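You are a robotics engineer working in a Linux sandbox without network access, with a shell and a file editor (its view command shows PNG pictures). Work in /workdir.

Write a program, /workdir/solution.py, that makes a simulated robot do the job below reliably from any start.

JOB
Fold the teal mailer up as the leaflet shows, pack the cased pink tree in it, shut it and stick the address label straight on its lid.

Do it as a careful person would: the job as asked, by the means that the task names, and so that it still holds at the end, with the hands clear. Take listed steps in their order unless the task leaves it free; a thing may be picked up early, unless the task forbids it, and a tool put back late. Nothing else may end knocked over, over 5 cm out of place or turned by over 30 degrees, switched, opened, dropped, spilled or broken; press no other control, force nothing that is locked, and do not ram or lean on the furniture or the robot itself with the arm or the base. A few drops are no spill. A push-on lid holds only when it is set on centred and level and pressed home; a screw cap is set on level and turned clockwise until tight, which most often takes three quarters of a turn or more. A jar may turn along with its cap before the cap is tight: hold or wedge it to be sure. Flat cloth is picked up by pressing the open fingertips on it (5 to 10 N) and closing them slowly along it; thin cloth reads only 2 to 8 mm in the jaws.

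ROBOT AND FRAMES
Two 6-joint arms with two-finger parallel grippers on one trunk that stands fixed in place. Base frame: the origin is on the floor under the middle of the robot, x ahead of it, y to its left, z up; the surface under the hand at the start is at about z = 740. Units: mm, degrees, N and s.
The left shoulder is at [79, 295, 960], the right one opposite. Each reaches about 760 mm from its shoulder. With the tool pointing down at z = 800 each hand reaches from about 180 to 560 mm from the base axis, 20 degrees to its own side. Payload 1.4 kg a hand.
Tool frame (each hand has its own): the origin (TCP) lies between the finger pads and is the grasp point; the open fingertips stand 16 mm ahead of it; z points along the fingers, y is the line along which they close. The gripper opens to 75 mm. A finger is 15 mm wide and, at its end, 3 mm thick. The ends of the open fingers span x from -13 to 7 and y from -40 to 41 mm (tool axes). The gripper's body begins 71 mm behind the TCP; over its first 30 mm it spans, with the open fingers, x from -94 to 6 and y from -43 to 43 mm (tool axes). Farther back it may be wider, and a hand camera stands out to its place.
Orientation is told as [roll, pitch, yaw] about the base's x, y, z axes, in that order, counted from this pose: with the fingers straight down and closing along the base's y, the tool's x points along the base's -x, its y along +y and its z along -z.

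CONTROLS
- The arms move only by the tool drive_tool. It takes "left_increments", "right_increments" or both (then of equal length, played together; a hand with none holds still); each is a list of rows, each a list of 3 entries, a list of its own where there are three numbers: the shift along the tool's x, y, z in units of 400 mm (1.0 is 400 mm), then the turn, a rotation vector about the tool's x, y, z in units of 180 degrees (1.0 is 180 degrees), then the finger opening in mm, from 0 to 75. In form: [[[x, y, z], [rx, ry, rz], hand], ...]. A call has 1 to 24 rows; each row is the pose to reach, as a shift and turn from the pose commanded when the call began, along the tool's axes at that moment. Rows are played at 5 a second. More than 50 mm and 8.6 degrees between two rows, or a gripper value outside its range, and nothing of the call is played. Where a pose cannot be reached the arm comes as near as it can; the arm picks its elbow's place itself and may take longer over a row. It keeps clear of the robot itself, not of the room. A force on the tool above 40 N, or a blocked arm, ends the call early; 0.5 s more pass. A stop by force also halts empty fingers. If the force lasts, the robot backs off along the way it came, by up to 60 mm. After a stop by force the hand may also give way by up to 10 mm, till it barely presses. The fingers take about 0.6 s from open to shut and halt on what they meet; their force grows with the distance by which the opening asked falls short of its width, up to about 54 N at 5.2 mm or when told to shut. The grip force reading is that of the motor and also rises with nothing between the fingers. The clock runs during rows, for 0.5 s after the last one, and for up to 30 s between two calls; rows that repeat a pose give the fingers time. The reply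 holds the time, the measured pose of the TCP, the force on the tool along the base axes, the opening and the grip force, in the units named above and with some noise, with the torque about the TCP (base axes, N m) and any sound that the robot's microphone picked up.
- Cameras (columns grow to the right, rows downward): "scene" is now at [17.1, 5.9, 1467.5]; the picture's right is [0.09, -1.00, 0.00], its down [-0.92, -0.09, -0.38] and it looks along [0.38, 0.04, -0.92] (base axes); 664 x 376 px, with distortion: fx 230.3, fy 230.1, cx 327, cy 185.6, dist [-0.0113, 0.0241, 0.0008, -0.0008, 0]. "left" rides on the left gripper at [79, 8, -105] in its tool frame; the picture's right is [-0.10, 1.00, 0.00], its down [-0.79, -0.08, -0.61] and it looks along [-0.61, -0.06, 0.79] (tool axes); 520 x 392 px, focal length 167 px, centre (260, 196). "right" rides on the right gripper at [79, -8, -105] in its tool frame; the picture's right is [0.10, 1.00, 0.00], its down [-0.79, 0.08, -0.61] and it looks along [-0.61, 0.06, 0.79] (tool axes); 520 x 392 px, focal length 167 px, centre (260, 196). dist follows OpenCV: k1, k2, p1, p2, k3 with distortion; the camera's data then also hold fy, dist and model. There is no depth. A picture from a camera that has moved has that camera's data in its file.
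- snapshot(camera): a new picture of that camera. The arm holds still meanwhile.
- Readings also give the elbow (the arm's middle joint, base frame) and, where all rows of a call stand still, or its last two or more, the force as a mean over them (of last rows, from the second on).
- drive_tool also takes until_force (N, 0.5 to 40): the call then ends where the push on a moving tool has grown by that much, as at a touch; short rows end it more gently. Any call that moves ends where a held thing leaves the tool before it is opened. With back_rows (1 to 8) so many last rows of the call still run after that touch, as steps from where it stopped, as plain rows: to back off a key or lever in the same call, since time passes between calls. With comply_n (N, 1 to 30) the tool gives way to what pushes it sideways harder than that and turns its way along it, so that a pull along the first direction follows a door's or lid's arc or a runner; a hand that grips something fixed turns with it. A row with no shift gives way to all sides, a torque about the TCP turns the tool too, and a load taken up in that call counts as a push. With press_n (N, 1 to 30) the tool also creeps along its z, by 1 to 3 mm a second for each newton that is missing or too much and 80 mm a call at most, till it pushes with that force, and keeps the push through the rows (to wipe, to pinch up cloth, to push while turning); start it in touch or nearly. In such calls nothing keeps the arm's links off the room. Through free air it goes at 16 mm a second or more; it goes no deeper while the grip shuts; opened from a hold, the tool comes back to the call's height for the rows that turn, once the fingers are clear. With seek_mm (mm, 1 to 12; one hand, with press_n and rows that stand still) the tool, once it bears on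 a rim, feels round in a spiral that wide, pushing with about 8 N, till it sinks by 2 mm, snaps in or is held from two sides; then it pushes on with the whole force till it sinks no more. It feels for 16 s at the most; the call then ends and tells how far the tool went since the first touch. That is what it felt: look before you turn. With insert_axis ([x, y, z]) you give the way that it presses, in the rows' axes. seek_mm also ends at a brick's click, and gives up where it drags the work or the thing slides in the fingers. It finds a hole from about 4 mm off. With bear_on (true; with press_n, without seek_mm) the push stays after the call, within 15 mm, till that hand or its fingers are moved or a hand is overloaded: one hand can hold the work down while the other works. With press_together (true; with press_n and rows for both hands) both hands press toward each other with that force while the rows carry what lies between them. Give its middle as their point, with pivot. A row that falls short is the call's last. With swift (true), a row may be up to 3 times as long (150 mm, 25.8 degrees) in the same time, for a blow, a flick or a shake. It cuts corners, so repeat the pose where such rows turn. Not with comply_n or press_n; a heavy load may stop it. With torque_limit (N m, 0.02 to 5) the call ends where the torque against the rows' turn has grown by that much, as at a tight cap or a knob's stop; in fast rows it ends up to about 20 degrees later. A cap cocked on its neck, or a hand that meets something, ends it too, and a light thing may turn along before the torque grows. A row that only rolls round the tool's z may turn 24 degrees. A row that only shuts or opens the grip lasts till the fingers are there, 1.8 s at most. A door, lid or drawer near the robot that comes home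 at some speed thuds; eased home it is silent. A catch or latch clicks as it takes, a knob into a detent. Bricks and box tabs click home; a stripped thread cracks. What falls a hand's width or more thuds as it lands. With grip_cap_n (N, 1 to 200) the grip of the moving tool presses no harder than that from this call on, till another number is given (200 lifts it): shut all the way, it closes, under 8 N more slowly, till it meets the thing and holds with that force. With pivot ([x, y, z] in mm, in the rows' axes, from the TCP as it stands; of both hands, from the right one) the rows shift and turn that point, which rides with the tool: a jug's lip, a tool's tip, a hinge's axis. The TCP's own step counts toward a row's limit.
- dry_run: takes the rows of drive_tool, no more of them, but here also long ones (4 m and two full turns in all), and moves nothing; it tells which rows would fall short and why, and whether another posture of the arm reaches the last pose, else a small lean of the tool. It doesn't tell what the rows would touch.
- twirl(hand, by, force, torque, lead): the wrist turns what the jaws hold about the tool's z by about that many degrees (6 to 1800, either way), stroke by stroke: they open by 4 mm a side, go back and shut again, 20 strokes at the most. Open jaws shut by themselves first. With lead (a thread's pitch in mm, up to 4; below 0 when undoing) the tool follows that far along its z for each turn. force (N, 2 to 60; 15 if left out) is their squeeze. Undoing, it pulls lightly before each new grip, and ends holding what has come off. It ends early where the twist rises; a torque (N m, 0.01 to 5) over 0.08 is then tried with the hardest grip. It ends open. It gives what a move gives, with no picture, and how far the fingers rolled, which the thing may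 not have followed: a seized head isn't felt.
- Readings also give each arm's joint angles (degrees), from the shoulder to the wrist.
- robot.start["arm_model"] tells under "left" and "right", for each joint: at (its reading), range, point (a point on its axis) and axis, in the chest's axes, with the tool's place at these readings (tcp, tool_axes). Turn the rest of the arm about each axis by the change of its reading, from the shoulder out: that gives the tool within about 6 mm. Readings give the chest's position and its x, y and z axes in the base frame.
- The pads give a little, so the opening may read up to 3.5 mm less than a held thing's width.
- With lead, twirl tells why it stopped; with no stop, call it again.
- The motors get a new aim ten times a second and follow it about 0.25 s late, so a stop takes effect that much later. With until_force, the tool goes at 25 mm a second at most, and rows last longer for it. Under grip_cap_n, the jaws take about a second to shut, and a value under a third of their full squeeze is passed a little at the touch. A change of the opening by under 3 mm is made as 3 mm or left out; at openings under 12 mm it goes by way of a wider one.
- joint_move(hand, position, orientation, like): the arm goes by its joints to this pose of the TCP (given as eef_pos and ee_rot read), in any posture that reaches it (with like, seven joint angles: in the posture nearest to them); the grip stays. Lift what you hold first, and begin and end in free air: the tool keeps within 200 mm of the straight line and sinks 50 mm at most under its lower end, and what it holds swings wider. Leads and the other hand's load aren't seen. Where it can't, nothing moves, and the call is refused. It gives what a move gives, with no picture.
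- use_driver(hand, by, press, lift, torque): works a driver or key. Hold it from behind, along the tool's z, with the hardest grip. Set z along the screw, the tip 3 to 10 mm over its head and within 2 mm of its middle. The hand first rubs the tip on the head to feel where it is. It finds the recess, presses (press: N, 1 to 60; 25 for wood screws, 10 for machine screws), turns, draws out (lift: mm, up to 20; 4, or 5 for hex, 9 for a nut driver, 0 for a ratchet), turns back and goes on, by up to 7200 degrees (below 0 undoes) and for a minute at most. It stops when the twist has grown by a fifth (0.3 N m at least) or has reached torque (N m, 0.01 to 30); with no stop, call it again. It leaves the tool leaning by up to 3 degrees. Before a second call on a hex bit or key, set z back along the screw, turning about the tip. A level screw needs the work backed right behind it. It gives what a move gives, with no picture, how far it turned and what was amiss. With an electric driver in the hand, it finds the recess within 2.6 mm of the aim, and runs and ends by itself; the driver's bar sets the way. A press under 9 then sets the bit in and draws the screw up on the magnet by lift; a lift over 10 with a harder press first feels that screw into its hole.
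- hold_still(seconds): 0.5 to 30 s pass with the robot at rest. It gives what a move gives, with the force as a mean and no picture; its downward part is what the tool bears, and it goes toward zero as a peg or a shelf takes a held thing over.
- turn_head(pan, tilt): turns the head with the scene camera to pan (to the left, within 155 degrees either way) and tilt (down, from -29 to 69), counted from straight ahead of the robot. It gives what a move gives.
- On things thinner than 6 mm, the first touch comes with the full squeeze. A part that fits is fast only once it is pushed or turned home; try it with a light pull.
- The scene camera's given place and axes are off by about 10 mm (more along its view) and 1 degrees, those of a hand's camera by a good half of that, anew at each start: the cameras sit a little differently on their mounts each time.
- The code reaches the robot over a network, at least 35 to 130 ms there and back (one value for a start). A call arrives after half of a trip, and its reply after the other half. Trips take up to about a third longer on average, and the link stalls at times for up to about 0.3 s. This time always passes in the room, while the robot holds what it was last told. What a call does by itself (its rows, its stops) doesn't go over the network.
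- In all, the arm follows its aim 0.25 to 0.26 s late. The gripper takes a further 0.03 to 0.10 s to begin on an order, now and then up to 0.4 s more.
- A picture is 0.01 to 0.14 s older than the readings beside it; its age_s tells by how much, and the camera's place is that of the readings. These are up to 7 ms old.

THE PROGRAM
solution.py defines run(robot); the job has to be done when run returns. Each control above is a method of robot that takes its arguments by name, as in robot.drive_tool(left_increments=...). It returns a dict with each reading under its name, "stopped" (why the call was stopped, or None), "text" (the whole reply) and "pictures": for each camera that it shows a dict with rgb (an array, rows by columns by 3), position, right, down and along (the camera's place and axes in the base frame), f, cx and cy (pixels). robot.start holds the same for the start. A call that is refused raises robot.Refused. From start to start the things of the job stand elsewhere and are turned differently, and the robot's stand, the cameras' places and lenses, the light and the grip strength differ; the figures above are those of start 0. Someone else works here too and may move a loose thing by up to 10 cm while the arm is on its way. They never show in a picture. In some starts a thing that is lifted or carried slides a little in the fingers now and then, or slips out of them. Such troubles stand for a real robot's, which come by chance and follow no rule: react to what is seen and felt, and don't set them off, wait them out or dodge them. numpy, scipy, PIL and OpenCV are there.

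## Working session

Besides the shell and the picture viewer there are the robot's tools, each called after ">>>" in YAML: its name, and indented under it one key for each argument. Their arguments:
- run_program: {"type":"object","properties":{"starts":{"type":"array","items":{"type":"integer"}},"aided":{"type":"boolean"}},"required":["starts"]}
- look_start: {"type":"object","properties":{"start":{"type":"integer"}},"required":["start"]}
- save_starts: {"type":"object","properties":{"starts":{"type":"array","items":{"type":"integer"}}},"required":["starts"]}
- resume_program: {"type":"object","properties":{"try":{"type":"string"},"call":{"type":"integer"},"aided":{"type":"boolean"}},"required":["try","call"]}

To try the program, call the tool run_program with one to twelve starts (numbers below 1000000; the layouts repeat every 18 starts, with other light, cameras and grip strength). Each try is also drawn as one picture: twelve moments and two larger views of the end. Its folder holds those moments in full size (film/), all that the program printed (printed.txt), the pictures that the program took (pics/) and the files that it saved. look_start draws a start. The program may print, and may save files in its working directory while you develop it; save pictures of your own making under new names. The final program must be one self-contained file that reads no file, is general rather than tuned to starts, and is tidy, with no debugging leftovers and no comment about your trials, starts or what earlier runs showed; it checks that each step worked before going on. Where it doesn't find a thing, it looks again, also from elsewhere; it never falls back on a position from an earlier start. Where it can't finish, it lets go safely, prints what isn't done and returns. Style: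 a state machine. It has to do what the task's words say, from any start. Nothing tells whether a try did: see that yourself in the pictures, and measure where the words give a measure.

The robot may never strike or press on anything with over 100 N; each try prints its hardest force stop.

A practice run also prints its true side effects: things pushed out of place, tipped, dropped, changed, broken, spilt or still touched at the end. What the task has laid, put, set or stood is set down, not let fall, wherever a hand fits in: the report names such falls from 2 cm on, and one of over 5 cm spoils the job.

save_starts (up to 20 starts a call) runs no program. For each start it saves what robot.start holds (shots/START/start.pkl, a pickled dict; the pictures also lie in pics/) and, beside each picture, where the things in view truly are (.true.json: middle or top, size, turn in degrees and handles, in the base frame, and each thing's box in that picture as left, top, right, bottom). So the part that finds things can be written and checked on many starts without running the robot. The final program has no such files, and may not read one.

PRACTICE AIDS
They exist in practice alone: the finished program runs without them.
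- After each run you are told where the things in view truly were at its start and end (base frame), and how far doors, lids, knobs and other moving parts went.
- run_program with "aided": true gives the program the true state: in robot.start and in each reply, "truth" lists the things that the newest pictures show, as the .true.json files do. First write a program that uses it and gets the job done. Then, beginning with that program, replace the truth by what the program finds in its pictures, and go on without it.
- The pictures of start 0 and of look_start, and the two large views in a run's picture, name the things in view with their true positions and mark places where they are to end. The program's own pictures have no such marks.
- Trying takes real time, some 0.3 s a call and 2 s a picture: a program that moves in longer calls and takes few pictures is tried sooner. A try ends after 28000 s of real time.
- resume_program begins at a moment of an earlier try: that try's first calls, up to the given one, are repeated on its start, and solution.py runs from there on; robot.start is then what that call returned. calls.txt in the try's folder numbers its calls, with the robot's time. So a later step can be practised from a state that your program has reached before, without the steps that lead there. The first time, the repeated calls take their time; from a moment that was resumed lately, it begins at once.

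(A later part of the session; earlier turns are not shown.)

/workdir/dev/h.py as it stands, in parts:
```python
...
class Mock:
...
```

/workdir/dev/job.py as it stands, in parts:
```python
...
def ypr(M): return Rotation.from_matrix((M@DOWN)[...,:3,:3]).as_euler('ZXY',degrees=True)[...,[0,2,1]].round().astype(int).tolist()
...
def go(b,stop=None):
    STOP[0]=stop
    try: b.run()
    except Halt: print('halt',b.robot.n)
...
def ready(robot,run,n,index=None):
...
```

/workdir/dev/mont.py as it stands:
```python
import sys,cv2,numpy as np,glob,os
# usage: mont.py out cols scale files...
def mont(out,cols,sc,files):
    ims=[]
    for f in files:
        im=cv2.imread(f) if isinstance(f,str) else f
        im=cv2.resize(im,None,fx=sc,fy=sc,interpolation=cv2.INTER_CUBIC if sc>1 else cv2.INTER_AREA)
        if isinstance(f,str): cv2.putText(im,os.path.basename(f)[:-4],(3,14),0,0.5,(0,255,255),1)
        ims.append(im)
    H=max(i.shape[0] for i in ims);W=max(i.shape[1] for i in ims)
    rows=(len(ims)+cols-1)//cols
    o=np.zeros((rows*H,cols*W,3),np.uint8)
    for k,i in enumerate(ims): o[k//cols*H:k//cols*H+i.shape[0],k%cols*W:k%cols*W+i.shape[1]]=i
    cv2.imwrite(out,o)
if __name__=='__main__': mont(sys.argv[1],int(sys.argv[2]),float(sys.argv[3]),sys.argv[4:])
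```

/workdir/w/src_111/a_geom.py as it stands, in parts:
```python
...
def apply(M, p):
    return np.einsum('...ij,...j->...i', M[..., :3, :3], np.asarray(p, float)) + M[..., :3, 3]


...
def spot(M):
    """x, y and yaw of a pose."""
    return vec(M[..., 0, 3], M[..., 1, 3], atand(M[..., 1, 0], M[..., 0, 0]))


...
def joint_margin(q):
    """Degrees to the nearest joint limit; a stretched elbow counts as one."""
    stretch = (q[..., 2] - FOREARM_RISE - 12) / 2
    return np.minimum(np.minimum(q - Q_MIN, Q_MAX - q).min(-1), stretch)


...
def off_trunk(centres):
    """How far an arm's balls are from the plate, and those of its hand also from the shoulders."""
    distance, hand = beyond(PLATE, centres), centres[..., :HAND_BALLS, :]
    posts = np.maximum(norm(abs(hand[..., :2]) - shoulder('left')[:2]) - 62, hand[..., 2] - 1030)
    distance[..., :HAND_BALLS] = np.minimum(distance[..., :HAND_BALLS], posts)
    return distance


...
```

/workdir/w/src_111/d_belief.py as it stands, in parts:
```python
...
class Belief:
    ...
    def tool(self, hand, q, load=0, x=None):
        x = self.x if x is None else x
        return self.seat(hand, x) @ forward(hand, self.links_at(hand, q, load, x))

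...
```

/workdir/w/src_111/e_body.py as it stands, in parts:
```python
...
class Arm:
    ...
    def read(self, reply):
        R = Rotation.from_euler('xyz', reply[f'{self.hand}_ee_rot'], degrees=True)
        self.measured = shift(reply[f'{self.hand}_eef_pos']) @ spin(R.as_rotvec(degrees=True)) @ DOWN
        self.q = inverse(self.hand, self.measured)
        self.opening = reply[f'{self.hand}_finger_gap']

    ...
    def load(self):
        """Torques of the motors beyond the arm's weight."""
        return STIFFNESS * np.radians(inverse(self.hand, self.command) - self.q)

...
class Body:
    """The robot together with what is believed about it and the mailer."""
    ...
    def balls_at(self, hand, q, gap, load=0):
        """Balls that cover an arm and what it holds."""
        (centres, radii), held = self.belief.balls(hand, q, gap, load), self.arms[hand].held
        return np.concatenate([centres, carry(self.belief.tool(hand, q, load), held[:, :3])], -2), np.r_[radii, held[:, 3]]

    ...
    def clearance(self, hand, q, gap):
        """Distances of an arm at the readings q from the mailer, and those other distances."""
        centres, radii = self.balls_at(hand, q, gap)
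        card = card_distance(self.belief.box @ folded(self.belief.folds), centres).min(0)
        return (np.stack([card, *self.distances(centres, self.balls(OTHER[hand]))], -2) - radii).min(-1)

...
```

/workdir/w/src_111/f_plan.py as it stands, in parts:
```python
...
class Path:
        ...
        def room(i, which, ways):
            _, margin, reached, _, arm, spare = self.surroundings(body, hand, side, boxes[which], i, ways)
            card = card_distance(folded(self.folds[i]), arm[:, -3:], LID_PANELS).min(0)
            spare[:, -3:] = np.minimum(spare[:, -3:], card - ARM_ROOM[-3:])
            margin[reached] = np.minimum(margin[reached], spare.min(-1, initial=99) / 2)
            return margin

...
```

```bash
cd /workdir; awk '$1>=601 && $1<=648' runs/111_start36/log.txt | grep -v ' r \[' | cut -c1-150; echo; awk '$1>=583 && $1<=612' runs/111_start39/log.txt | grep -v ' r \[' | cut -c1-150; diff w/src_107/g_paths.py src/g_paths.py
```

```text
601 l [-19.8 179.6 55.1] err [0.2 -0.8 -0.9] rot [-0 0 0] F [-1 -2 -1] gap 75>75.0 0N settle<approach
602 l [-20.9 145.7 18.0] err [-0.9 -1.9 -1.5] rot [-0 0 -0] F [0 -0 1] gap 75>75.0 0N close_side<fold
603 l [-19.0 148.5 20.8] err [1.1 1.0 1.3] rot [0 -0 -0] F [-1 -1 1] gap 75>75.0 0N settle<close_side
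604 l [-19.7 150.1 14.5] err [0.3 -0.9 0.8] rot [-0 0 0] F [1 2 -1] gap 75>75.0 0N close_side<fold
605 l [-21.2 134.6 11.3] err [-1.2 -1.7 -2.1] rot [-0 0 -0] F [-3 -5 2] gap 75>75.0 0N close_side<fold
606 l [-19.3 132.0 10.7] err [0.4 5.5 -2.7] rot [1 -0 0] F [-4 -8 2] gap 75>75.0 0N strive<close_side
607 l [-19.3 130.8 11.1] err [0.4 4.5 -2.3] rot [1 -0 0] F [-1 -4 2] gap 75>75.0 0N strive<close_side
608 l [-20.3 128.3 24.2] err [-0.1 8.2 -2.0] rot [1 -0 0] F [-0 -5 3] gap 75>75.0 0N strive<close_side
609 l [-20.3 128.1 25.4] err [0.5 7.3 -0.8] rot [1 -0 1] F [2 -1 3] gap 75>75.0 0N strive<close_side
610 l [-21.7 127.2 28.2] err [-0.8 6.2 2.1] rot [1 -0 0] F [-2 -8 2] gap 75>75.0 0N strive<close_side
611 l [-23.2 101.3 45.4] err [-2.7 -7.5 2.7] rot [-1 1 0] F [0 -2 2] gap 75>75.0 0N strive<close_side
612 l [-27.0 91.5 48.2] err [-6.7 -3.6 -2.7] rot [-1 2 0] F [-1 -6 3] gap 75>75.0 0N strive<close_side
613 l [-26.2 88.7 48.1] err [-5.7 8.6 -5.6] rot [1 2 0] F [-3 -12 2] gap 75>75.0 0N strive<close_side
614 l [-25.9 87.7 47.5] err [-5.8 7.8 -6.2] rot [2 2 0] F [-1 -8 2] gap 75>75.0 0N strive<close_side
615 l [-26.6 89.0 47.5] err [-6.1 8.7 -6.2] rot [2 1 0] F [-0 -4 2] gap 75>75.0 0N reach<close_side
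616 l [-24.4 105.5 35.8] err [-5.3 15.5 -8.5] rot [4 1 -1] F [-2 -6 1] gap 48>64.7 23N reach<close_side
617 l [-22.7 94.9 39.7] err [-4.1 5.3 -4.3] rot [1 1 1] F [-1 -3 2] gap 46>64.3 22N reach<close_side
618 l [-23.1 93.3 40.5] err [-4.7 3.8 -2.7] rot [1 1 2] F [-3 -3 1] gap 46>59.4 21N reach<close_side
619 l [-22.9 93.9 37.8] err [-5.0 1.6 5.5] rot [1 1 1] F [4 2 -7] gap 46>58.8 25N reach<close_side
620 l [-22.8 94.1 37.8] err [-4.9 1.6 5.5] rot [1 1 1] F [4 2 -9] gap 39>58.8 25N reach<close_side
621 l [-22.7 94.3 37.7] err [-4.7 1.6 5.4] rot [0 1 1] F [2 1 -11] gap 39>58.8 24N reach<close_side
622 l [-22.5 94.6 37.4] err [-4.5 1.9 5.1] rot [0 1 1] F [2 0 -12] gap 39>58.7 24N reach<close_side
623 l [-21.9 89.4 25.9] err [-3.9 -8.4 2.6] rot [-3 0 2] F [3 2 -14] gap 39>55.4 24N reach<close_side
624 l [-22.0 90.1 25.1] err [-4.1 -7.8 1.8] rot [-2 0 2] F [2 2 -14] gap 29>55.0 22N reach<close_side
625 l [-21.7 88.5 23.6] err [-3.8 -17.9 0.3] rot [-5 -0 2] F [3 4 -15] gap 29>54.5 25N reach<close_side
626 l [-21.9 89.3 21.7] err [-4.0 -17.1 -1.6] rot [-4 -0 2] F [3 3 -13] gap 20>53.5 20N reach<close_side
627 l [-15.9 99.9 20.9] err [2.0 -9.5 -2.8] rot [-2 -1 1] F [1 3 -1] gap 22>51.1 22N reach<close_side
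628 l [-15.2 100.1 21.5] err [2.7 -9.4 -2.3] rot [-2 -1 1] F [1 4 -1] gap 0>50.7 21N close_side<fold
629 l [-8.9 105.2 20.8] err [9.3 -2.8 -1.7] rot [1 -1 -1] F [-1 5 2] gap 0>51.7 21N reach<close_side
630 l [-6.7 105.3 20.5] err [2.2 0.1 -0.3] rot [0 -0 -1] F [0 1 -0] gap 22>51.2 19N close_side<fold
631 l [-26.4 109.5 18.6] err [-5.3 -4.0 -5.1] rot [-1 1 0] F [-2 -0 1] gap 22>28.8 1N reach<close_side
632 l [-28.3 114.0 19.4] err [-7.2 0.6 -4.3] rot [-1 0 3] F [-1 -3 1] gap 0>11.1 20N close_side<fold
633 l [-22.5 120.5 12.6] err [-1.5 10.5 -10.0] rot [4 1 -1] F [0 4 7] gap 0>9.7 33N reach<close_side
634 l [-22.7 120.6 12.6] err [-1.7 10.7 -9.9] rot [4 1 -1] F [-0 4 7] gap 0>9.7 33N close_side<fold
635 l [-37.2 110.8 11.8] err [-15.4 -1.7 -21.5] rot [-1 3 3] F [-5 -5 -1] gap 0>8.8 29N reach<close_side
636 l [-49.8 97.2 14.5] err [-27.6 -17.2 -23.7] rot [-9 3 6] F [-4 -13 -11] gap 0>12.0 14N reach<close_side
637 l [-49.5 96.6 12.4] err [0.3 -0.6 -2.1] rot [-1 -0 1] F [-2 -4 0] gap 22>21.6 0N close_side<fold
638 l [-34.9 102.4 15.1] err [-11.1 -4.4 -8.6] rot [-2 2 1] F [-2 -4 1] gap 22>21.7 1N reach<close_side
639 l [-33.3 104.7 16.3] err [-9.5 -2.1 -7.5] rot [-3 1 4] F [-4 -7 1] gap 0>10.8 21N close_side<fold
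640 l [-24.5 117.5 13.9] err [-1.0 12.8 -8.6] rot [3 1 -0] F [-5 -2 7] gap 0>10.5 22N reach<close_side
641 l [-24.5 117.4 14.0] err [-1.0 12.8 -8.5] rot [3 1 -0] F [-5 -3 7] gap 0>10.6 17N close_side<fold
642 l [-39.6 108.0 12.8] err [-15.5 -3.5 -20.5] rot [-2 3 2] F [-7 -8 -2] gap 0>9.5 16N reach<close_side
643 l [-47.8 100.9 15.1] err [-23.4 -12.6 -23.1] rot [-9 2 7] F [-6 -16 -10] gap 0>11.8 20N reach<close_side
644 l [-47.0 99.3 13.4] err [0.8 -1.5 -1.7] rot [-2 -0 0] F [-2 -4 -0] gap 22>22.3 1N close_side<fold
645 l [-46.8 97.9 11.9] err [0.2 -1.5 -1.4] rot [-1 -0 1] F [-2 -3 -0] gap 22>22.3 0N close_side<fold
646 l [-46.8 98.0 12.1] err [0.2 -1.3 -1.3] rot [-1 -0 0] F [-2 -3 -0] gap 24>25.2 0N close_side<fold
647 l [-24.5 100.6 139.7] err [1.7 0.7 -0.6] rot [-1 -0 0] F [-4 -6 -0] gap 66>66.5 0N close_side<fold
648 LOOK left 0.62 260 4.9s front 80/80 back 90/87 lid -2/3 tuck ?/-4 Lfear ?/106 Lbear ?/111 Louter ?/47 Ltop 27/52 Linner 74/53 Lwing 3/6 Rfear 76/6

583 l [-9.0 126.3 22.6] err [-4.0 8.1 -7.6] rot [1 1 1] F [2 -3 4] gap 75>75.2 1N strive<close_side
584 l [-8.3 125.6 25.2] err [-2.1 6.3 -5.0] rot [1 0 1] F [0 -3 5] gap 75>75.2 1N strive<close_side
585 l [-8.8 125.1 27.5] err [-2.2 5.2 -2.6] rot [1 0 1] F [3 -3 4] gap 75>75.2 1N strive<close_side
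586 l [-9.8 120.7 38.1] err [-3.2 12.9 -6.2] rot [2 1 2] F [4 -6 3] gap 75>75.2 1N strive<close_side
587 l [-8.9 90.9 51.6] err [-2.6 -5.2 0.4] rot [-0 0 -0] F [1 -2 1] gap 75>75.2 1N strive<close_side
588 l [-12.5 77.5 51.3] err [-6.6 -4.5 -2.3] rot [-1 1 -1] F [1 -3 1] gap 75>75.2 1N strive<close_side
589 l [-12.8 81.0 50.0] err [-6.9 -0.9 -3.7] rot [0 1 -0] F [3 -1 0] gap 75>74.8 0N reach<close_side
590 l [-7.7 90.1 41.9] err [-3.6 -1.6 -2.4] rot [-0 1 -0] F [3 0 -0] gap 48>50.4 1N reach<close_side
591 l [-5.5 90.7 45.2] err [-1.5 -1.9 1.3] rot [-0 0 -0] F [2 -1 0] gap 46>47.6 0N reach<close_side
592 l [-4.5 90.4 48.3] err [-0.6 -2.4 5.0] rot [-1 -0 -0] F [8 -2 -4] gap 46>47.2 0N reach<close_side
593 l [-4.2 90.3 48.0] err [1.1 -2.8 4.7] rot [-1 -1 -0] F [2 -1 -4] gap 46>47.2 1N reach<close_side
594 l [-4.1 90.0 46.7] err [1.2 -3.2 3.4] rot [-1 -1 -0] F [3 -1 -4] gap 46>47.2 0N reach<close_side
595 l [-4.4 89.9 45.4] err [0.9 -3.3 2.1] rot [-1 -1 -0] F [5 -2 -3] gap 46>47.2 0N reach<close_side
596 l [-8.1 90.8 28.3] err [-2.9 -6.1 -4.0] rot [-1 0 -0] F [4 -1 -4] gap 46>44.8 0N reach<close_side
597 l [-9.2 93.7 27.5] err [-3.9 -3.1 -4.8] rot [-1 0 -0] F [4 -1 -3] gap 39>37.6 2N reach<close_side
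598 l [-9.1 95.8 20.0] err [-3.7 -6.1 -3.3] rot [-1 1 -0] F [3 -0 -4] gap 39>37.2 1N reach<close_side
599 l [-9.3 98.3 19.4] err [-4.0 -3.5 -3.8] rot [-1 1 -0] F [3 -1 -3] gap 29>28.0 2N reach<close_side
600 l [-9.6 103.0 20.9] err [-4.3 -7.1 -2.4] rot [-2 1 -0] F [3 -1 -4] gap 29>28.0 2N reach<close_side
601 l [-8.9 105.1 20.4] err [-3.6 -5.1 -2.9] rot [-1 1 0] F [3 -1 -2] gap 20>20.0 7N reach<close_side
602 l [-9.7 111.0 19.2] err [-4.6 -2.1 -4.5] rot [-1 1 -0] F [3 -0 -1] gap 22>22.0 0N reach<close_side
603 l [-9.4 108.5 18.3] err [-4.2 -4.7 -5.4] rot [-3 1 2] F [1 -1 -1] gap 0>10.8 21N close_side<fold
604 l [-8.1 115.0 13.6] err [-3.8 5.3 -8.9] rot [3 1 -1] F [-2 3 5] gap 0>10.0 23N reach<close_side
605 l [-8.0 114.8 13.6] err [-3.8 5.1 -8.9] rot [3 1 -1] F [-2 3 5] gap 0>10.4 16N close_side<fold
606 l [-13.0 110.7 14.8] err [-5.7 -3.2 -18.5] rot [-1 1 1] F [-1 0 -6] gap 0>9.2 10N reach<close_side
607 l [-13.6 111.7 18.4] err [-6.2 -4.8 -19.8] rot [-6 1 3] F [-0 -6 -14] gap 0>12.8 16N reach<close_side
608 l [-12.8 114.0 18.8] err [0.8 2.3 0.4] rot [-0 -0 1] F [0 -1 -1] gap 0>12.0 13N close_side<fold
609 l [-13.1 113.9 18.7] err [0.5 2.1 0.3] rot [-0 -0 1] F [-0 -1 -1] gap 24>24.0 0N close_side<fold
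610 l [-7.3 104.8 97.7] err [-0.1 -1.3 -0.6] rot [0 -0 -0] F [2 -0 2] gap 24>24.0 0N close_side<fold
611 LOOK left 0.75 226 0.3s front ?/83 back ?/88 Lfear 90/89 Lbear 90/89 Louter 90/90 Ltop 79/80 Linner 100/100 Rfear 77/80 Rbear 78/76 Rinner 24/26 b
612 l [-240.0 384.7 257.7] err [-2.8 3.7 -0.3] rot [0 -0 -0] F [5 -2 3] gap 24>24.0 0N travel<park
153c153
<     def stage(outer, lean=42, gap=75, depth=11, bend=None, clear=0):
---
>     def stage(outer, lean=42, gap=75, depth=15, bend=None, clear=0):
156,157c156,158
<         point = vec(along, 89.5 + 58 * cosd(outer) - depth * cosd(slope) + clear,
<                     max(1.3 + 58 * sind(outer) - depth * sind(slope), 3))
---
>         point = vec(along, 89.5 + 58 * cosd(outer) - depth * cosd(slope) + clear * sind(slope),
>                     1.3 + 58 * sind(outer) - depth * sind(slope) - clear * cosd(slope))
>         point[:, 2] = np.maximum(point[:, 2], 4)
161,163c162,164
<     start = stage(rest, clear=9)
<     return Path([(start[0] @ shift(0, 0, -75), *start[1:]), start] + [stage(a) for a in np.linspace(rest, 90, 5)]
<                 + [stage(90, *rest) for rest in ((42, 48), (20, 46, 12, 10), (0, 46, 14, 30), (0, 39, 27, 52),
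---
>     return Path([stage(rest, depth=depth, clear=clear) for depth, clear in ((-58, 6.5), (-9, 6.5), (-7, 13), (14, 12))]
>                 + [stage(a) for a in np.linspace(rest, 90, 5)]
>                 + [stage(90, *rest) for rest in ((42, 48), (20, 46, 15, 10), (0, 46, 16, 30), (0, 39, 27, 52),
167c168
<                 SIDE_PANELS, snug=4, contact=finger_corner(1, 48), press=15 * [0] + [16, 16, 0])
---
>                 SIDE_PANELS, snug=4, contact=finger_corner(1, 48), press=17 * [0] + [16, 16, 0])
```

```bash
cd /workdir; cat > dev/t75.py <<'E'
import re,glob,sys
for d in sorted(glob.glob('/workdir/runs/10[5-7]_*')+glob.glob('/workdir/runs/111_*')):
    L=open(d+'/log.txt').read().split('\n'); look=''
    for i,l in enumerate(L):
        if 'LOOK' in l: look=l
        if 'strive<close_side' in l:
            nxt=[x for x in L[i+1:i+3] if 'close_side' in x]
            h=None
        m=re.match(r'(\d+) (\w) \[(.*?)\] err \[(.*?)\] rot \[.*?\] F \[(.*?)\] gap 48>([\d.]+) (\d+)N reach<close_side',l)
        if m:
            prev=[x for x in L[max(i-8,0):i] if f' {m[2]} [' in x and 'gap 75' in x][-1]
            p=re.match(r'(\d+) (\w) \[(.*?)\] err \[(.*?)\] rot \[.*?\] F \[(.*?)\]',prev)
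            S='L' if m[2]=='l' else 'R'
            a=re.findall(r'(?:'+S+r'(?:outer|top|inner)|back) (\S+)',look)
            end=next(x for x in L[i:] if x.startswith('##'))
            print(d.split('/')[-1].replace('start',''),m[1],m[2],' '.join(a),'| y,z',*p[3].split()[1:],'err',*p[4].split()[1:],'| gap',m[6],m[7]+'N',end.split()[-1])
E
python3 dev/t75.py
```

```text
105_12 588 l 71/69 15/12 56/52 13/21 | y,z 83.3 55.9 err 1.1 -1.8 | gap 48.5 0N True
105_12 721 r 84/85 28/29 55/67 13/3 | y,z -80.4 55.6 err -0.5 -2.1 | gap 48.2 1N True
105_3 810 l 59/59 15/16 51/26 20/44 | y,z 80.9 59.1 err 1.1 1.4 | gap 47.9 1N TROUBLE
105_3 872 l 61/65 48/93 35/80 63/111 | y,z 77.6 76.1 err -2.1 18.4 | gap 50.2 0N TROUBLE
105_3 926 l 61/57 48/98 35/80 63/177 | y,z 75.7 76.0 err -3.5 18.3 | gap 49.4 0N TROUBLE
105_3 1058 r 57/60 16/17 53/52 15/15 | y,z -81.1 56.4 err -0.7 -1.3 | gap 50.5 0N TROUBLE
105_3 1139 r ?/61 48/155 39/52 55/21 | y,z -54.3 82.9 err 24.5 25.3 | gap 47.0 0N TROUBLE
105_3 1207 r ?/63 49/152 42/52 55/31 | y,z -69.3 69.0 err 9.3 11.3 | gap 48.2 0N TROUBLE
105_3 1246 r 56/62 49/156 43/52 56/95 | y,z -68.3 69.6 err 10.7 11.9 | gap 48.2 0N TROUBLE
106_1 569 l 89/90 16/13 47/52 24/21 | y,z 80.1 55.7 err -2.0 -2.0 | gap 48.8 0N True
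106_1 704 r 84/85 20/19 50/52 19/18 | y,z -80.8 60.2 err -0.3 2.6 | gap 47.6 0N True
106_14 619 l 88/94 18/17 54/52 17/17 | y,z 76.7 54.8 err -3.7 -2.8 | gap 51.5 1N True
106_14 744 r 84/86 25/22 56/52 13/25 | y,z -80.9 56.4 err -1.1 -1.3 | gap 48.6 0N True
106_3 573 l 89/89 13/12 57/52 14/21 | y,z 80.3 55.6 err -3.9 -2.0 | gap 48.1 1N True
106_3 694 r 84/86 24/22 38/52 25/11 | y,z -80.1 61.6 err 0.5 3.9 | gap 50.3 0N True
106_6 583 l 86/85 17/17 53/52 21/21 | y,z 78.8 56.5 err -3.3 -1.1 | gap 47.7 1N True
106_6 696 r 85/86 20/20 51/67 19/1 | y,z -81.6 62.1 err -1.2 4.4 | gap 47.7 0N True
107_21 532 l 88/90 17/13 56/52 15/26 | y,z 81.4 52.2 err 0.4 -5.4 | gap 50.7 1N True
107_21 650 r 84/87 20/24 56/67 15/1 | y,z -78.8 68.8 err -0.2 11.1 | gap 49.8 0N TROUBLE
107_21 690 r 84/86 45/46 61/67 21/17 | y,z -80.1 69.0 err -0.7 11.3 | gap 49.5 0N TROUBLE
107_21 747 r 84/86 47/47 61/67 21/18 | y,z -79.0 68.2 err -0.6 10.5 | gap 49.2 0N TROUBLE
107_21 787 r 84/86 50/52 61/67 21/14 | y,z -78.8 68.6 err -0.1 10.9 | gap 47.7 0N TROUBLE
107_21 844 r 84/86 50/51 61/67 21/19 | y,z -76.7 67.9 err 1.4 10.2 | gap 49.2 0N TROUBLE
107_21 888 r 84/86 51/52 61/67 21/19 | y,z -75.1 68.2 err 2.2 10.6 | gap 48.0 0N TROUBLE
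107_21 947 r 84/86 50/52 61/67 21/14 | y,z -75.3 73.5 err 2.5 15.8 | gap 49.5 0N TROUBLE
107_25 632 l 88/85 16/16 56/26 20/49 | y,z 80.9 54.4 err 0.4 -3.3 | gap 47.6 1N True
107_25 746 r 84/87 22/21 60/67 15/10 | y,z -79.6 55.0 err 0.6 -2.6 | gap 55.4 0N True
107_27 697 l 86/86 23/22 57/67 15/5 | y,z 80.3 55.6 err -1.0 -2.0 | gap 50.4 0N True
107_27 831 r 84/86 27/27 54/67 13/-0 | y,z -79.3 69.1 err 0.4 11.4 | gap 49.7 0N TROUBLE
107_27 868 r 84/87 44/45 56/67 19/7 | y,z -79.3 68.5 err -0.4 10.8 | gap 49.7 0N TROUBLE
107_27 925 r 84/86 49/53 56/67 19/9 | y,z -77.1 70.1 err 1.5 12.4 | gap 50.7 0N TROUBLE
107_27 962 r 84/87 50/52 56/67 19/10 | y,z -79.9 62.9 err -0.8 5.2 | gap 50.2 0N True
107_34 824 l 89/93 20/19 59/67 16/9 | y,z 79.7 56.6 err -0.5 -1.1 | gap 47.8 0N TROUBLE
107_34 909 l 88/90 90/90 87/80 93/99 | y,z 79.5 58.2 err -0.7 0.5 | gap 48.5 0N True
107_34 988 l 88/89 90/89 88/80 92/99 | y,z 79.9 58.3 err 0.0 0.6 | gap 47.8 0N True
107_34 1068 l 88/89 90/90 88/80 93/99 | y,z 80.0 57.9 err 0.2 0.3 | gap 48.2 0N True
107_34 1146 l 88/89 90/93 87/80 93/100 | y,z 78.7 57.7 err -0.8 0.1 | gap 48.5 1N True
107_34 1222 l 87/88 90/90 88/80 93/100 | y,z 79.5 58.7 err -0.3 1.0 | gap 51.1 0N True
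107_34 1300 l 87/88 90/89 87/80 93/101 | y,z 78.9 58.3 err -0.5 0.7 | gap 48.0 0N True
111_36 616 l 90/85 12/6 53/52 15/22 | y,z 89.0 47.5 err 8.7 -6.2 | gap 64.7 23N False
111_39 590 l 89/88 13/13 56/67 17/4 | y,z 81.0 50.0 err -0.9 -3.7 | gap 50.4 1N True
111_39 697 r 85/87 24/25 54/67 19/6 | y,z -80.2 52.5 err -0.4 -1.2 | gap 50.4 1N True
111_79 717 l 90/87 11/6 52/52 14/20 | y,z 86.8 48.3 err 6.0 -5.4 | gap 64.8 21N False
111_79 780 l 90/86 43/44 29/52 63/39 | y,z 79.8 52.0 err 0.2 -1.7 | gap 51.5 1N False
111_79 865 l 90/87 49/50 37/52 71/56 | y,z 82.1 51.8 err -0.3 -1.9 | gap 48.3 0N True
111_79 950 l 89/88 48/51 31/66 72/34 | y,z 80.4 53.7 err -0.2 -0.0 | gap 48.6 1N False
111_79 1035 l ?/88 48/48 37/66 71/42 | y,z 79.6 52.8 err -0.0 -0.9 | gap 48.1 1N False
111_79 1104 l 89/89 48/51 37/73 72/34 | y,z 81.0 52.2 err 0.9 -1.5 | gap 48.5 1N False
111_79 1218 l 90/89 48/51 36/76 71/28 | y,z 80.6 51.1 err 0.6 -2.6 | gap 48.6 1N False
```

```bash
cd /workdir; ls runs/111_start52/pics | grep scene.png | tr '\n' ' ' | tail -c 400; python3 dev/mont.py w/v.png 2 1.2 $(ls runs/111_start52/pics/*_scene.png | tail -1) $(ls runs/111_start52/pics/*_scene.png | tail -10 | head -1); cd dev; export OMP_NUM_THREADS=1 OPENBLAS_NUM_THREADS=1; python3 -c "
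from job import *
for r in ['111_start52','111_start79','111_start36','111_start39','107_start34']:
    f=sorted(glob.glob(f'/workdir/runs/{r}/ck*.pkl'),key=lambda s:int(s.split('ck')[-1][:-4]))[4]
    b=pickle.load(open(f,'rb')); print(r,b.room.edge,spot(b.room.leaflet),spot(b.room.feeder))
"
```

```text
ene.png 180_scene.png 212_scene.png 245_scene.png 262_scene.png 264_scene.png 266_scene.png 268_scene.png 273_scene.png 287_scene.png 292_scene.png 328_scene.png 345_scene.png 347_scene.png 352_scene.png 393_scene.png 411_scene.png 443_scene.png 475_scene.png 494_scene.png 530_scene.png 550_scene.png 553_scene.png 556_scene.png 559_scene.png 562_scene.png 565_scene.png 568_scene.png 571_scene.png 111_start52 185.0 [633.2  20.    2.3] [ 500.  -270.4    5.8]
111_start79 185.0 [686.5  36.4   1.2] [ 322.6 -292.     6.3]
111_start36 185.0 [683.5  89.    1.2] [ 553.4 -187.4   15.7]
111_start39 185.0 [661.  112.4  -2.2] [ 444.  -255.4   -8. ]
107_start34 185.0 [632.5  17.4   1.6] [ 498.5 -271.7    2.9]
```

View /workdir/w/v.png

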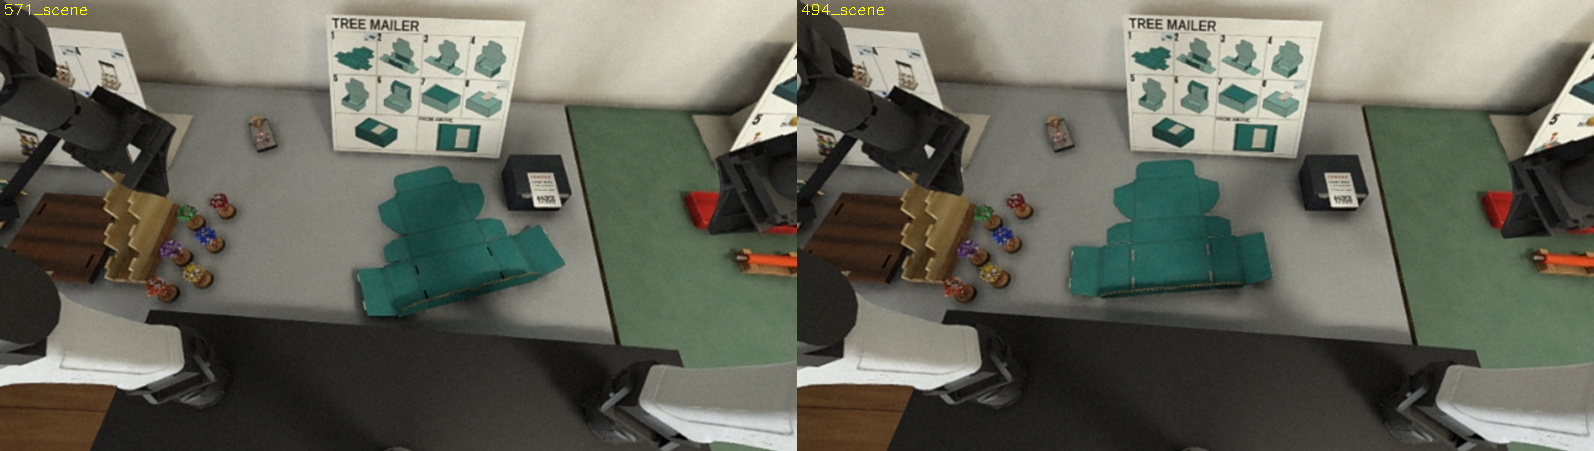

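```bash
cd /workdir; grep -A3 '\[9\]' runs/111_start39/printed.txt | cut -c1-150; grep -A1 '\[9\]' runs/111_start{36,79}/printed.txt | grep use| cut -c1-150; awk '$1>=150 && $1<=161' runs/111_start79/log.txt | cut -c1-140; grep -B3 'STOP 159' runs/111_start79/printed.txt | cut -c1-200; cat dev/mk.py; cat > dev/t76.py <<'E'
from job import *
R=Mock(); b=ready(R,'111_start39',375)
fw=Body.free_way
def g(s,hand,start,end,gap):
    try: return fw(s,hand,start,end,gap)
    except Trouble:
        print(hand,'start',start,s.clearance(hand,start,gap),'end',end,s.clearance(hand,end,gap),joint_margin(end),gap)
        print('other',s.arms[OTHER[hand]].q, apply(inv(s.belief.box)@s.tool(OTHER[hand]),TIP), ypr(inv(s.belief.box)@s.tool(OTHER[hand])))
        c,r=s.balls_at(hand,end,gap); d=off_trunk(c)-r; print(d.argsort()[:5],np.sort(d)[:5],c[d.argmin()])
        pickle.dump((start,end,gap),open('/workdir/w/fw.pkl','wb')); raise Halt
Body.free_way=g
go(b,'fold in the right back ear')
E
cd dev; export OMP_NUM_THREADS=1 OPENBLAS_NUM_THREADS=1; python3 t76.py
```

```text
346-375 [9] fold in the left back ear: True | back ?/58 Lbear ?/78 Rfear ?/-3 | box 436 -22 63 est 438 -27 62 64s 474M
  use ll 2 [[-150, 10, 30], [-150, -40, 40]] hold bottom 64 6 at [438. -27.  62.] 2s
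375-380 [10] fold in the left front ear: TROUBLE | front 80/80 back 58/58 Lbear 76/78 Rinner 24/24 | box 436 -22 63 est 438 -26 62 16s 474M
fold in the left front ear: no free way for the left hand
runs/111_start36/printed.txt-  use ll 3 [[-165, 30, 10], [150, 0, 40]] hold bottom 64 6 at [437.  57.  63.] 2s
runs/111_start79/printed.txt-  use ll 2 [[-150, 10, 20], [-150, -40, 40]] hold bottom 64 6 at [439. -47.  62.] 1s
150 l [-9.1 149.6 3.5] err [0.9 -0.3 1.3] rot [-0 -0 0] F [0 -1 -2] gap 65>65.2 0N pinch<fold
151 l [-8.7 149.3 3.3] err [1.3 -0.6 1.0] rot [-0 -0 0] F [-1 -0 -18] gap 65>65.2 0N bear<pinch
152 l [-8.7 149.5 3.2] err [1.3 -0.4 1.0] rot [-0 -0 -0] F [-1 -0 -18] gap 47>61.8 11N pinch<fold
153 l [-9.2 148.2 3.0] err [0.9 1.8 0.6] rot [1 0 -0] F [-3 -2 -17] gap 47>61.8 10N pinch<fold
154 l [-9.4 148.2 3.0] err [0.6 1.8 0.6] rot [1 0 -0] F [-3 -2 -17] gap 47>61.6 10N pinch<fold
155 l [-9.6 148.5 3.4] err [0.4 2.0 0.5] rot [0 0 -0] F [-2 -4 -17] gap 47>61.6 10N pinch<fold
156 l [-10.0 148.0 3.6] err [-0.0 1.6 0.3] rot [0 0 0] F [0 -4 -17] gap 47>61.4 8N pinch<fold
157 l [-10.3 147.9 3.6] err [-0.3 1.6 -0.1] rot [0 0 0] F [1 -5 -17] gap 47>61.0 7N pinch<fold
158 l [-10.6 147.8 4.0] err [-0.6 0.2 0.4] rot [-0 0 0] F [0 -4 -18] gap 47>60.8 5N pinch<fold
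159 l [-12.5 153.0 7.5] err [0.0 0.0 0.0] rot [-0 -0 0] F [0 0 0] gap 47>56.6 0N pinch<fold
160 l [-9.5 148.6 3.8] err [3.0 -4.5 -3.7] rot [-1 -1 1] F [2 -3 1] gap 47>46.7 0N back_off<recover
161 l [-10.5 156.0 7.2] err [2.0 3.0 -0.2] rot [1 -1 -0] F [2 -3 -0] gap 71>70.5 0N back_off<recover
  advance 110 8 False [366.  42. -22.] 44s
  advance 135 5 True [381.  36.  21.] 42s
  use ll 2 [[0, -1, -2], [0, -1, 47]] at [385.  38.  23.] 191s
  STOP 159 stopped in row 3 (left hand): the force on the tool passed its limit at 40 N (the readings are from after the stop); the commanded pose is now the measured one
"python3 mk.py RUN N INDEX [stop]: the job on the mock robot from a checkpoint"
from job import *
a=sys.argv; os.makedirs('/tmp/mock',exist_ok=True); os.chdir('/tmp/mock')
resume(Mock(),a[1],int(a[2]),int(a[3]) if len(a)>3 else None,a[4] if len(a)>4 else None)
  use ll 2 [[-150, 10, 30], [-150, -40, 40]] hold bottom 64 6 at [438. -27.  62.] 2s
left start [-27.9  -2.7  98.5  72.5  75.9 -53.4] [235.8 110.7 222.4 103.4 412.7] end [ 71.   53.9  81.7  45.6 121.8 -15.5] [ 14.6 112.6  11.6   9.   45.7] 27.97288629155554 0.0
other [ 29.4  45.3  96.1   9.7  80.  -12.4] [  9.6 -48.6  11.1] [-15, -31, 0]
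[55 72 54 60 73] [16.  24.7 26.9 28.4 35.7] [ 210.4 -121.9  901. ]
375-379 [10] fold in the left front ear: TROUBLE | front ?/82 back ?/58 Lbear ?/78 Linner ?/25 Rfear ?/-3 Rinner ?/24 | est 438 -27 62 6s 389M
halt 379
```

```bash
cd /workdir; awk '$1>=443 && $1<=473' runs/111_start36/log.txt | grep -v ' l \[' | cut -c1-170; cat runs/10[5-7]_*/log.txt runs/111_start39/log.txt | grep 'reach<close_side' | grep -E 'gap (46|39|29|20)>' | sed -E 's/.*gap ([0-9]+)>([0-9.]+) ([0-9]+)N.*/\1 \2 \3/' | awk '{d=$2-$1; if(d>4||$3>9) printf "%s>%s/%s ",$1,$2,$3}'; python3 dev/mont.py w/v.png 3 1 $(for n in 449 450 451 452 453 454 455 456 457 458 459 460 461 462 463 464 465 466 467 468 469 470 471 472 473; do ls runs/111_start36/fit$n.jpg 2>/dev/null; done | head -2)
```

```text
443 LOOK scene left right 0.83 1181 1.7s front ?/75 back ?/52 Lfear ?/78 Lbear ?/76 Linner ?/24 Lwing ?/6 Rinner 26/26 box 418 -81 -30
446 LOOK left 0.72 198 0.6s front 75/76 back 52/51 Lfear 79/70 Lbear 75/75 Louter 0/-3 Linner 24/28 Lwing 5/4 Rinner ?/28 box 419 -80 -30
450 r [83.0 -345.3 260.5] err [-1.7 -1.2 0.5] rot [-0 -0 -0] F [5 -0 4] gap 0>0.0 39N travel<approach
451 r [88.0 -121.2 4.9] err [0.8 0.3 1.2] rot [-0 -0 -0] F [5 1 -2] gap 0>0.0 39N travel<approach
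452 LOOK right 0.89 288 0.2s front 75/75 back 52/53 Lfear 79/77 Lbear 75/93 Linner 24/28 Lwing ?/4 Rinner 26/28 box 418 -79 -30
453 r [86.9 -121.6 3.5] err [-0.3 -0.1 -0.2] rot [-0 -0 -0] F [-1 -0 0] gap 0>0.0 39N settle<approach
454 r [75.8 -120.4 12.1] err [0.7 -0.0 0.6] rot [-0 -0 -0] F [11 2 -3] gap 0>0.0 39N strive<poke
455 r [69.3 -120.9 16.5] err [2.8 -0.5 -2.1] rot [-0 -1 0] F [-4 0 2] gap 0>0.0 39N strive<poke
456 r [59.2 -116.8 25.8] err [1.4 -0.5 1.3] rot [0 -1 0] F [-3 2 1] gap 0>0.0 39N strive<poke
457 r [50.9 -110.8 31.2] err [-0.8 0.0 0.7] rot [0 0 0] F [-6 3 2] gap 0>0.0 39N strive<poke
458 r [57.6 -106.7 33.4] err [11.0 -3.5 -1.4] rot [-1 -2 -1] F [-7 5 1] gap 0>0.0 39N strive<poke
459 r [54.9 -105.0 34.8] err [9.0 -1.8 -0.1] rot [-0 -2 -1] F [-4 5 1] gap 0>0.0 40N strive<poke
460 r [57.6 -91.6 43.1] err [14.4 1.4 5.9] rot [0 -4 -1] F [-5 4 0] gap 0>0.0 39N strive<poke
461 r [58.4 -79.1 47.8] err [19.1 2.7 11.1] rot [1 -5 -1] F [-4 5 -3] gap 0>0.0 38N strive<poke
462 r [44.8 -67.1 40.8] err [12.3 1.6 6.2] rot [1 -3 -1] F [-1 1 -3] gap 0>0.0 38N strive<poke
463 r [43.3 -58.2 38.9] err [5.5 -0.7 8.3] rot [1 -1 -0] F [1 5 -5] gap 0>0.0 39N strive<poke
465 r [44.8 -100.3 34.6] err [0.2 0.5 -0.2] rot [-0 -0 -0] F [3 -1 -1] gap 0>0.0 40N poke<fold
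466 r [43.2 -131.1 51.8] err [-1.4 0.1 -0.6] rot [-0 0 -0] F [2 -2 0] gap 0>0.0 39N withdraw<poke
467 LOOK right 0.77 218 2.2s front 75/73 back 45/45 Lfear 79/80 Lbear 75/75 Linner 24/28 Lwing ?/7 Rbear 85/88 Rinner 54/27 box 410 -72 -35
468 r [123.3 -336.3 259.9] err [-1.0 0.8 -0.1] rot [0 0 -0] F [2 -2 2] gap 0>0.0 39N travel<park
473 LOOK scene left right 0.74 1160 5.6s front ?/76 back ?/45 Lfear ?/80 Lbear ?/77 Linner ?/25 Lwing ?/5 Rbear 85/88 Rinner 54/56 box 408 -73 -35
39>41.3/17 39>40.6/12 39>40.1/10 29>36.7/21 29>35.3/20 29>33.4/20 29>32.2/22 20>31.9/21 20>30.0/22 20>27.8/20 20>22.3/15 39>45.0/21 39>44.8/25 39>44.8/24 39>44.5/24 29>44.4/22 29>44.4/23 29>44.4/22 20>22.2/14 20>22.0/16 20>21.5/16 29>34.7/21 29>33.1/21 20>32.8/21 20>22.2/15 20>22.6/17 20>22.0/15 
```

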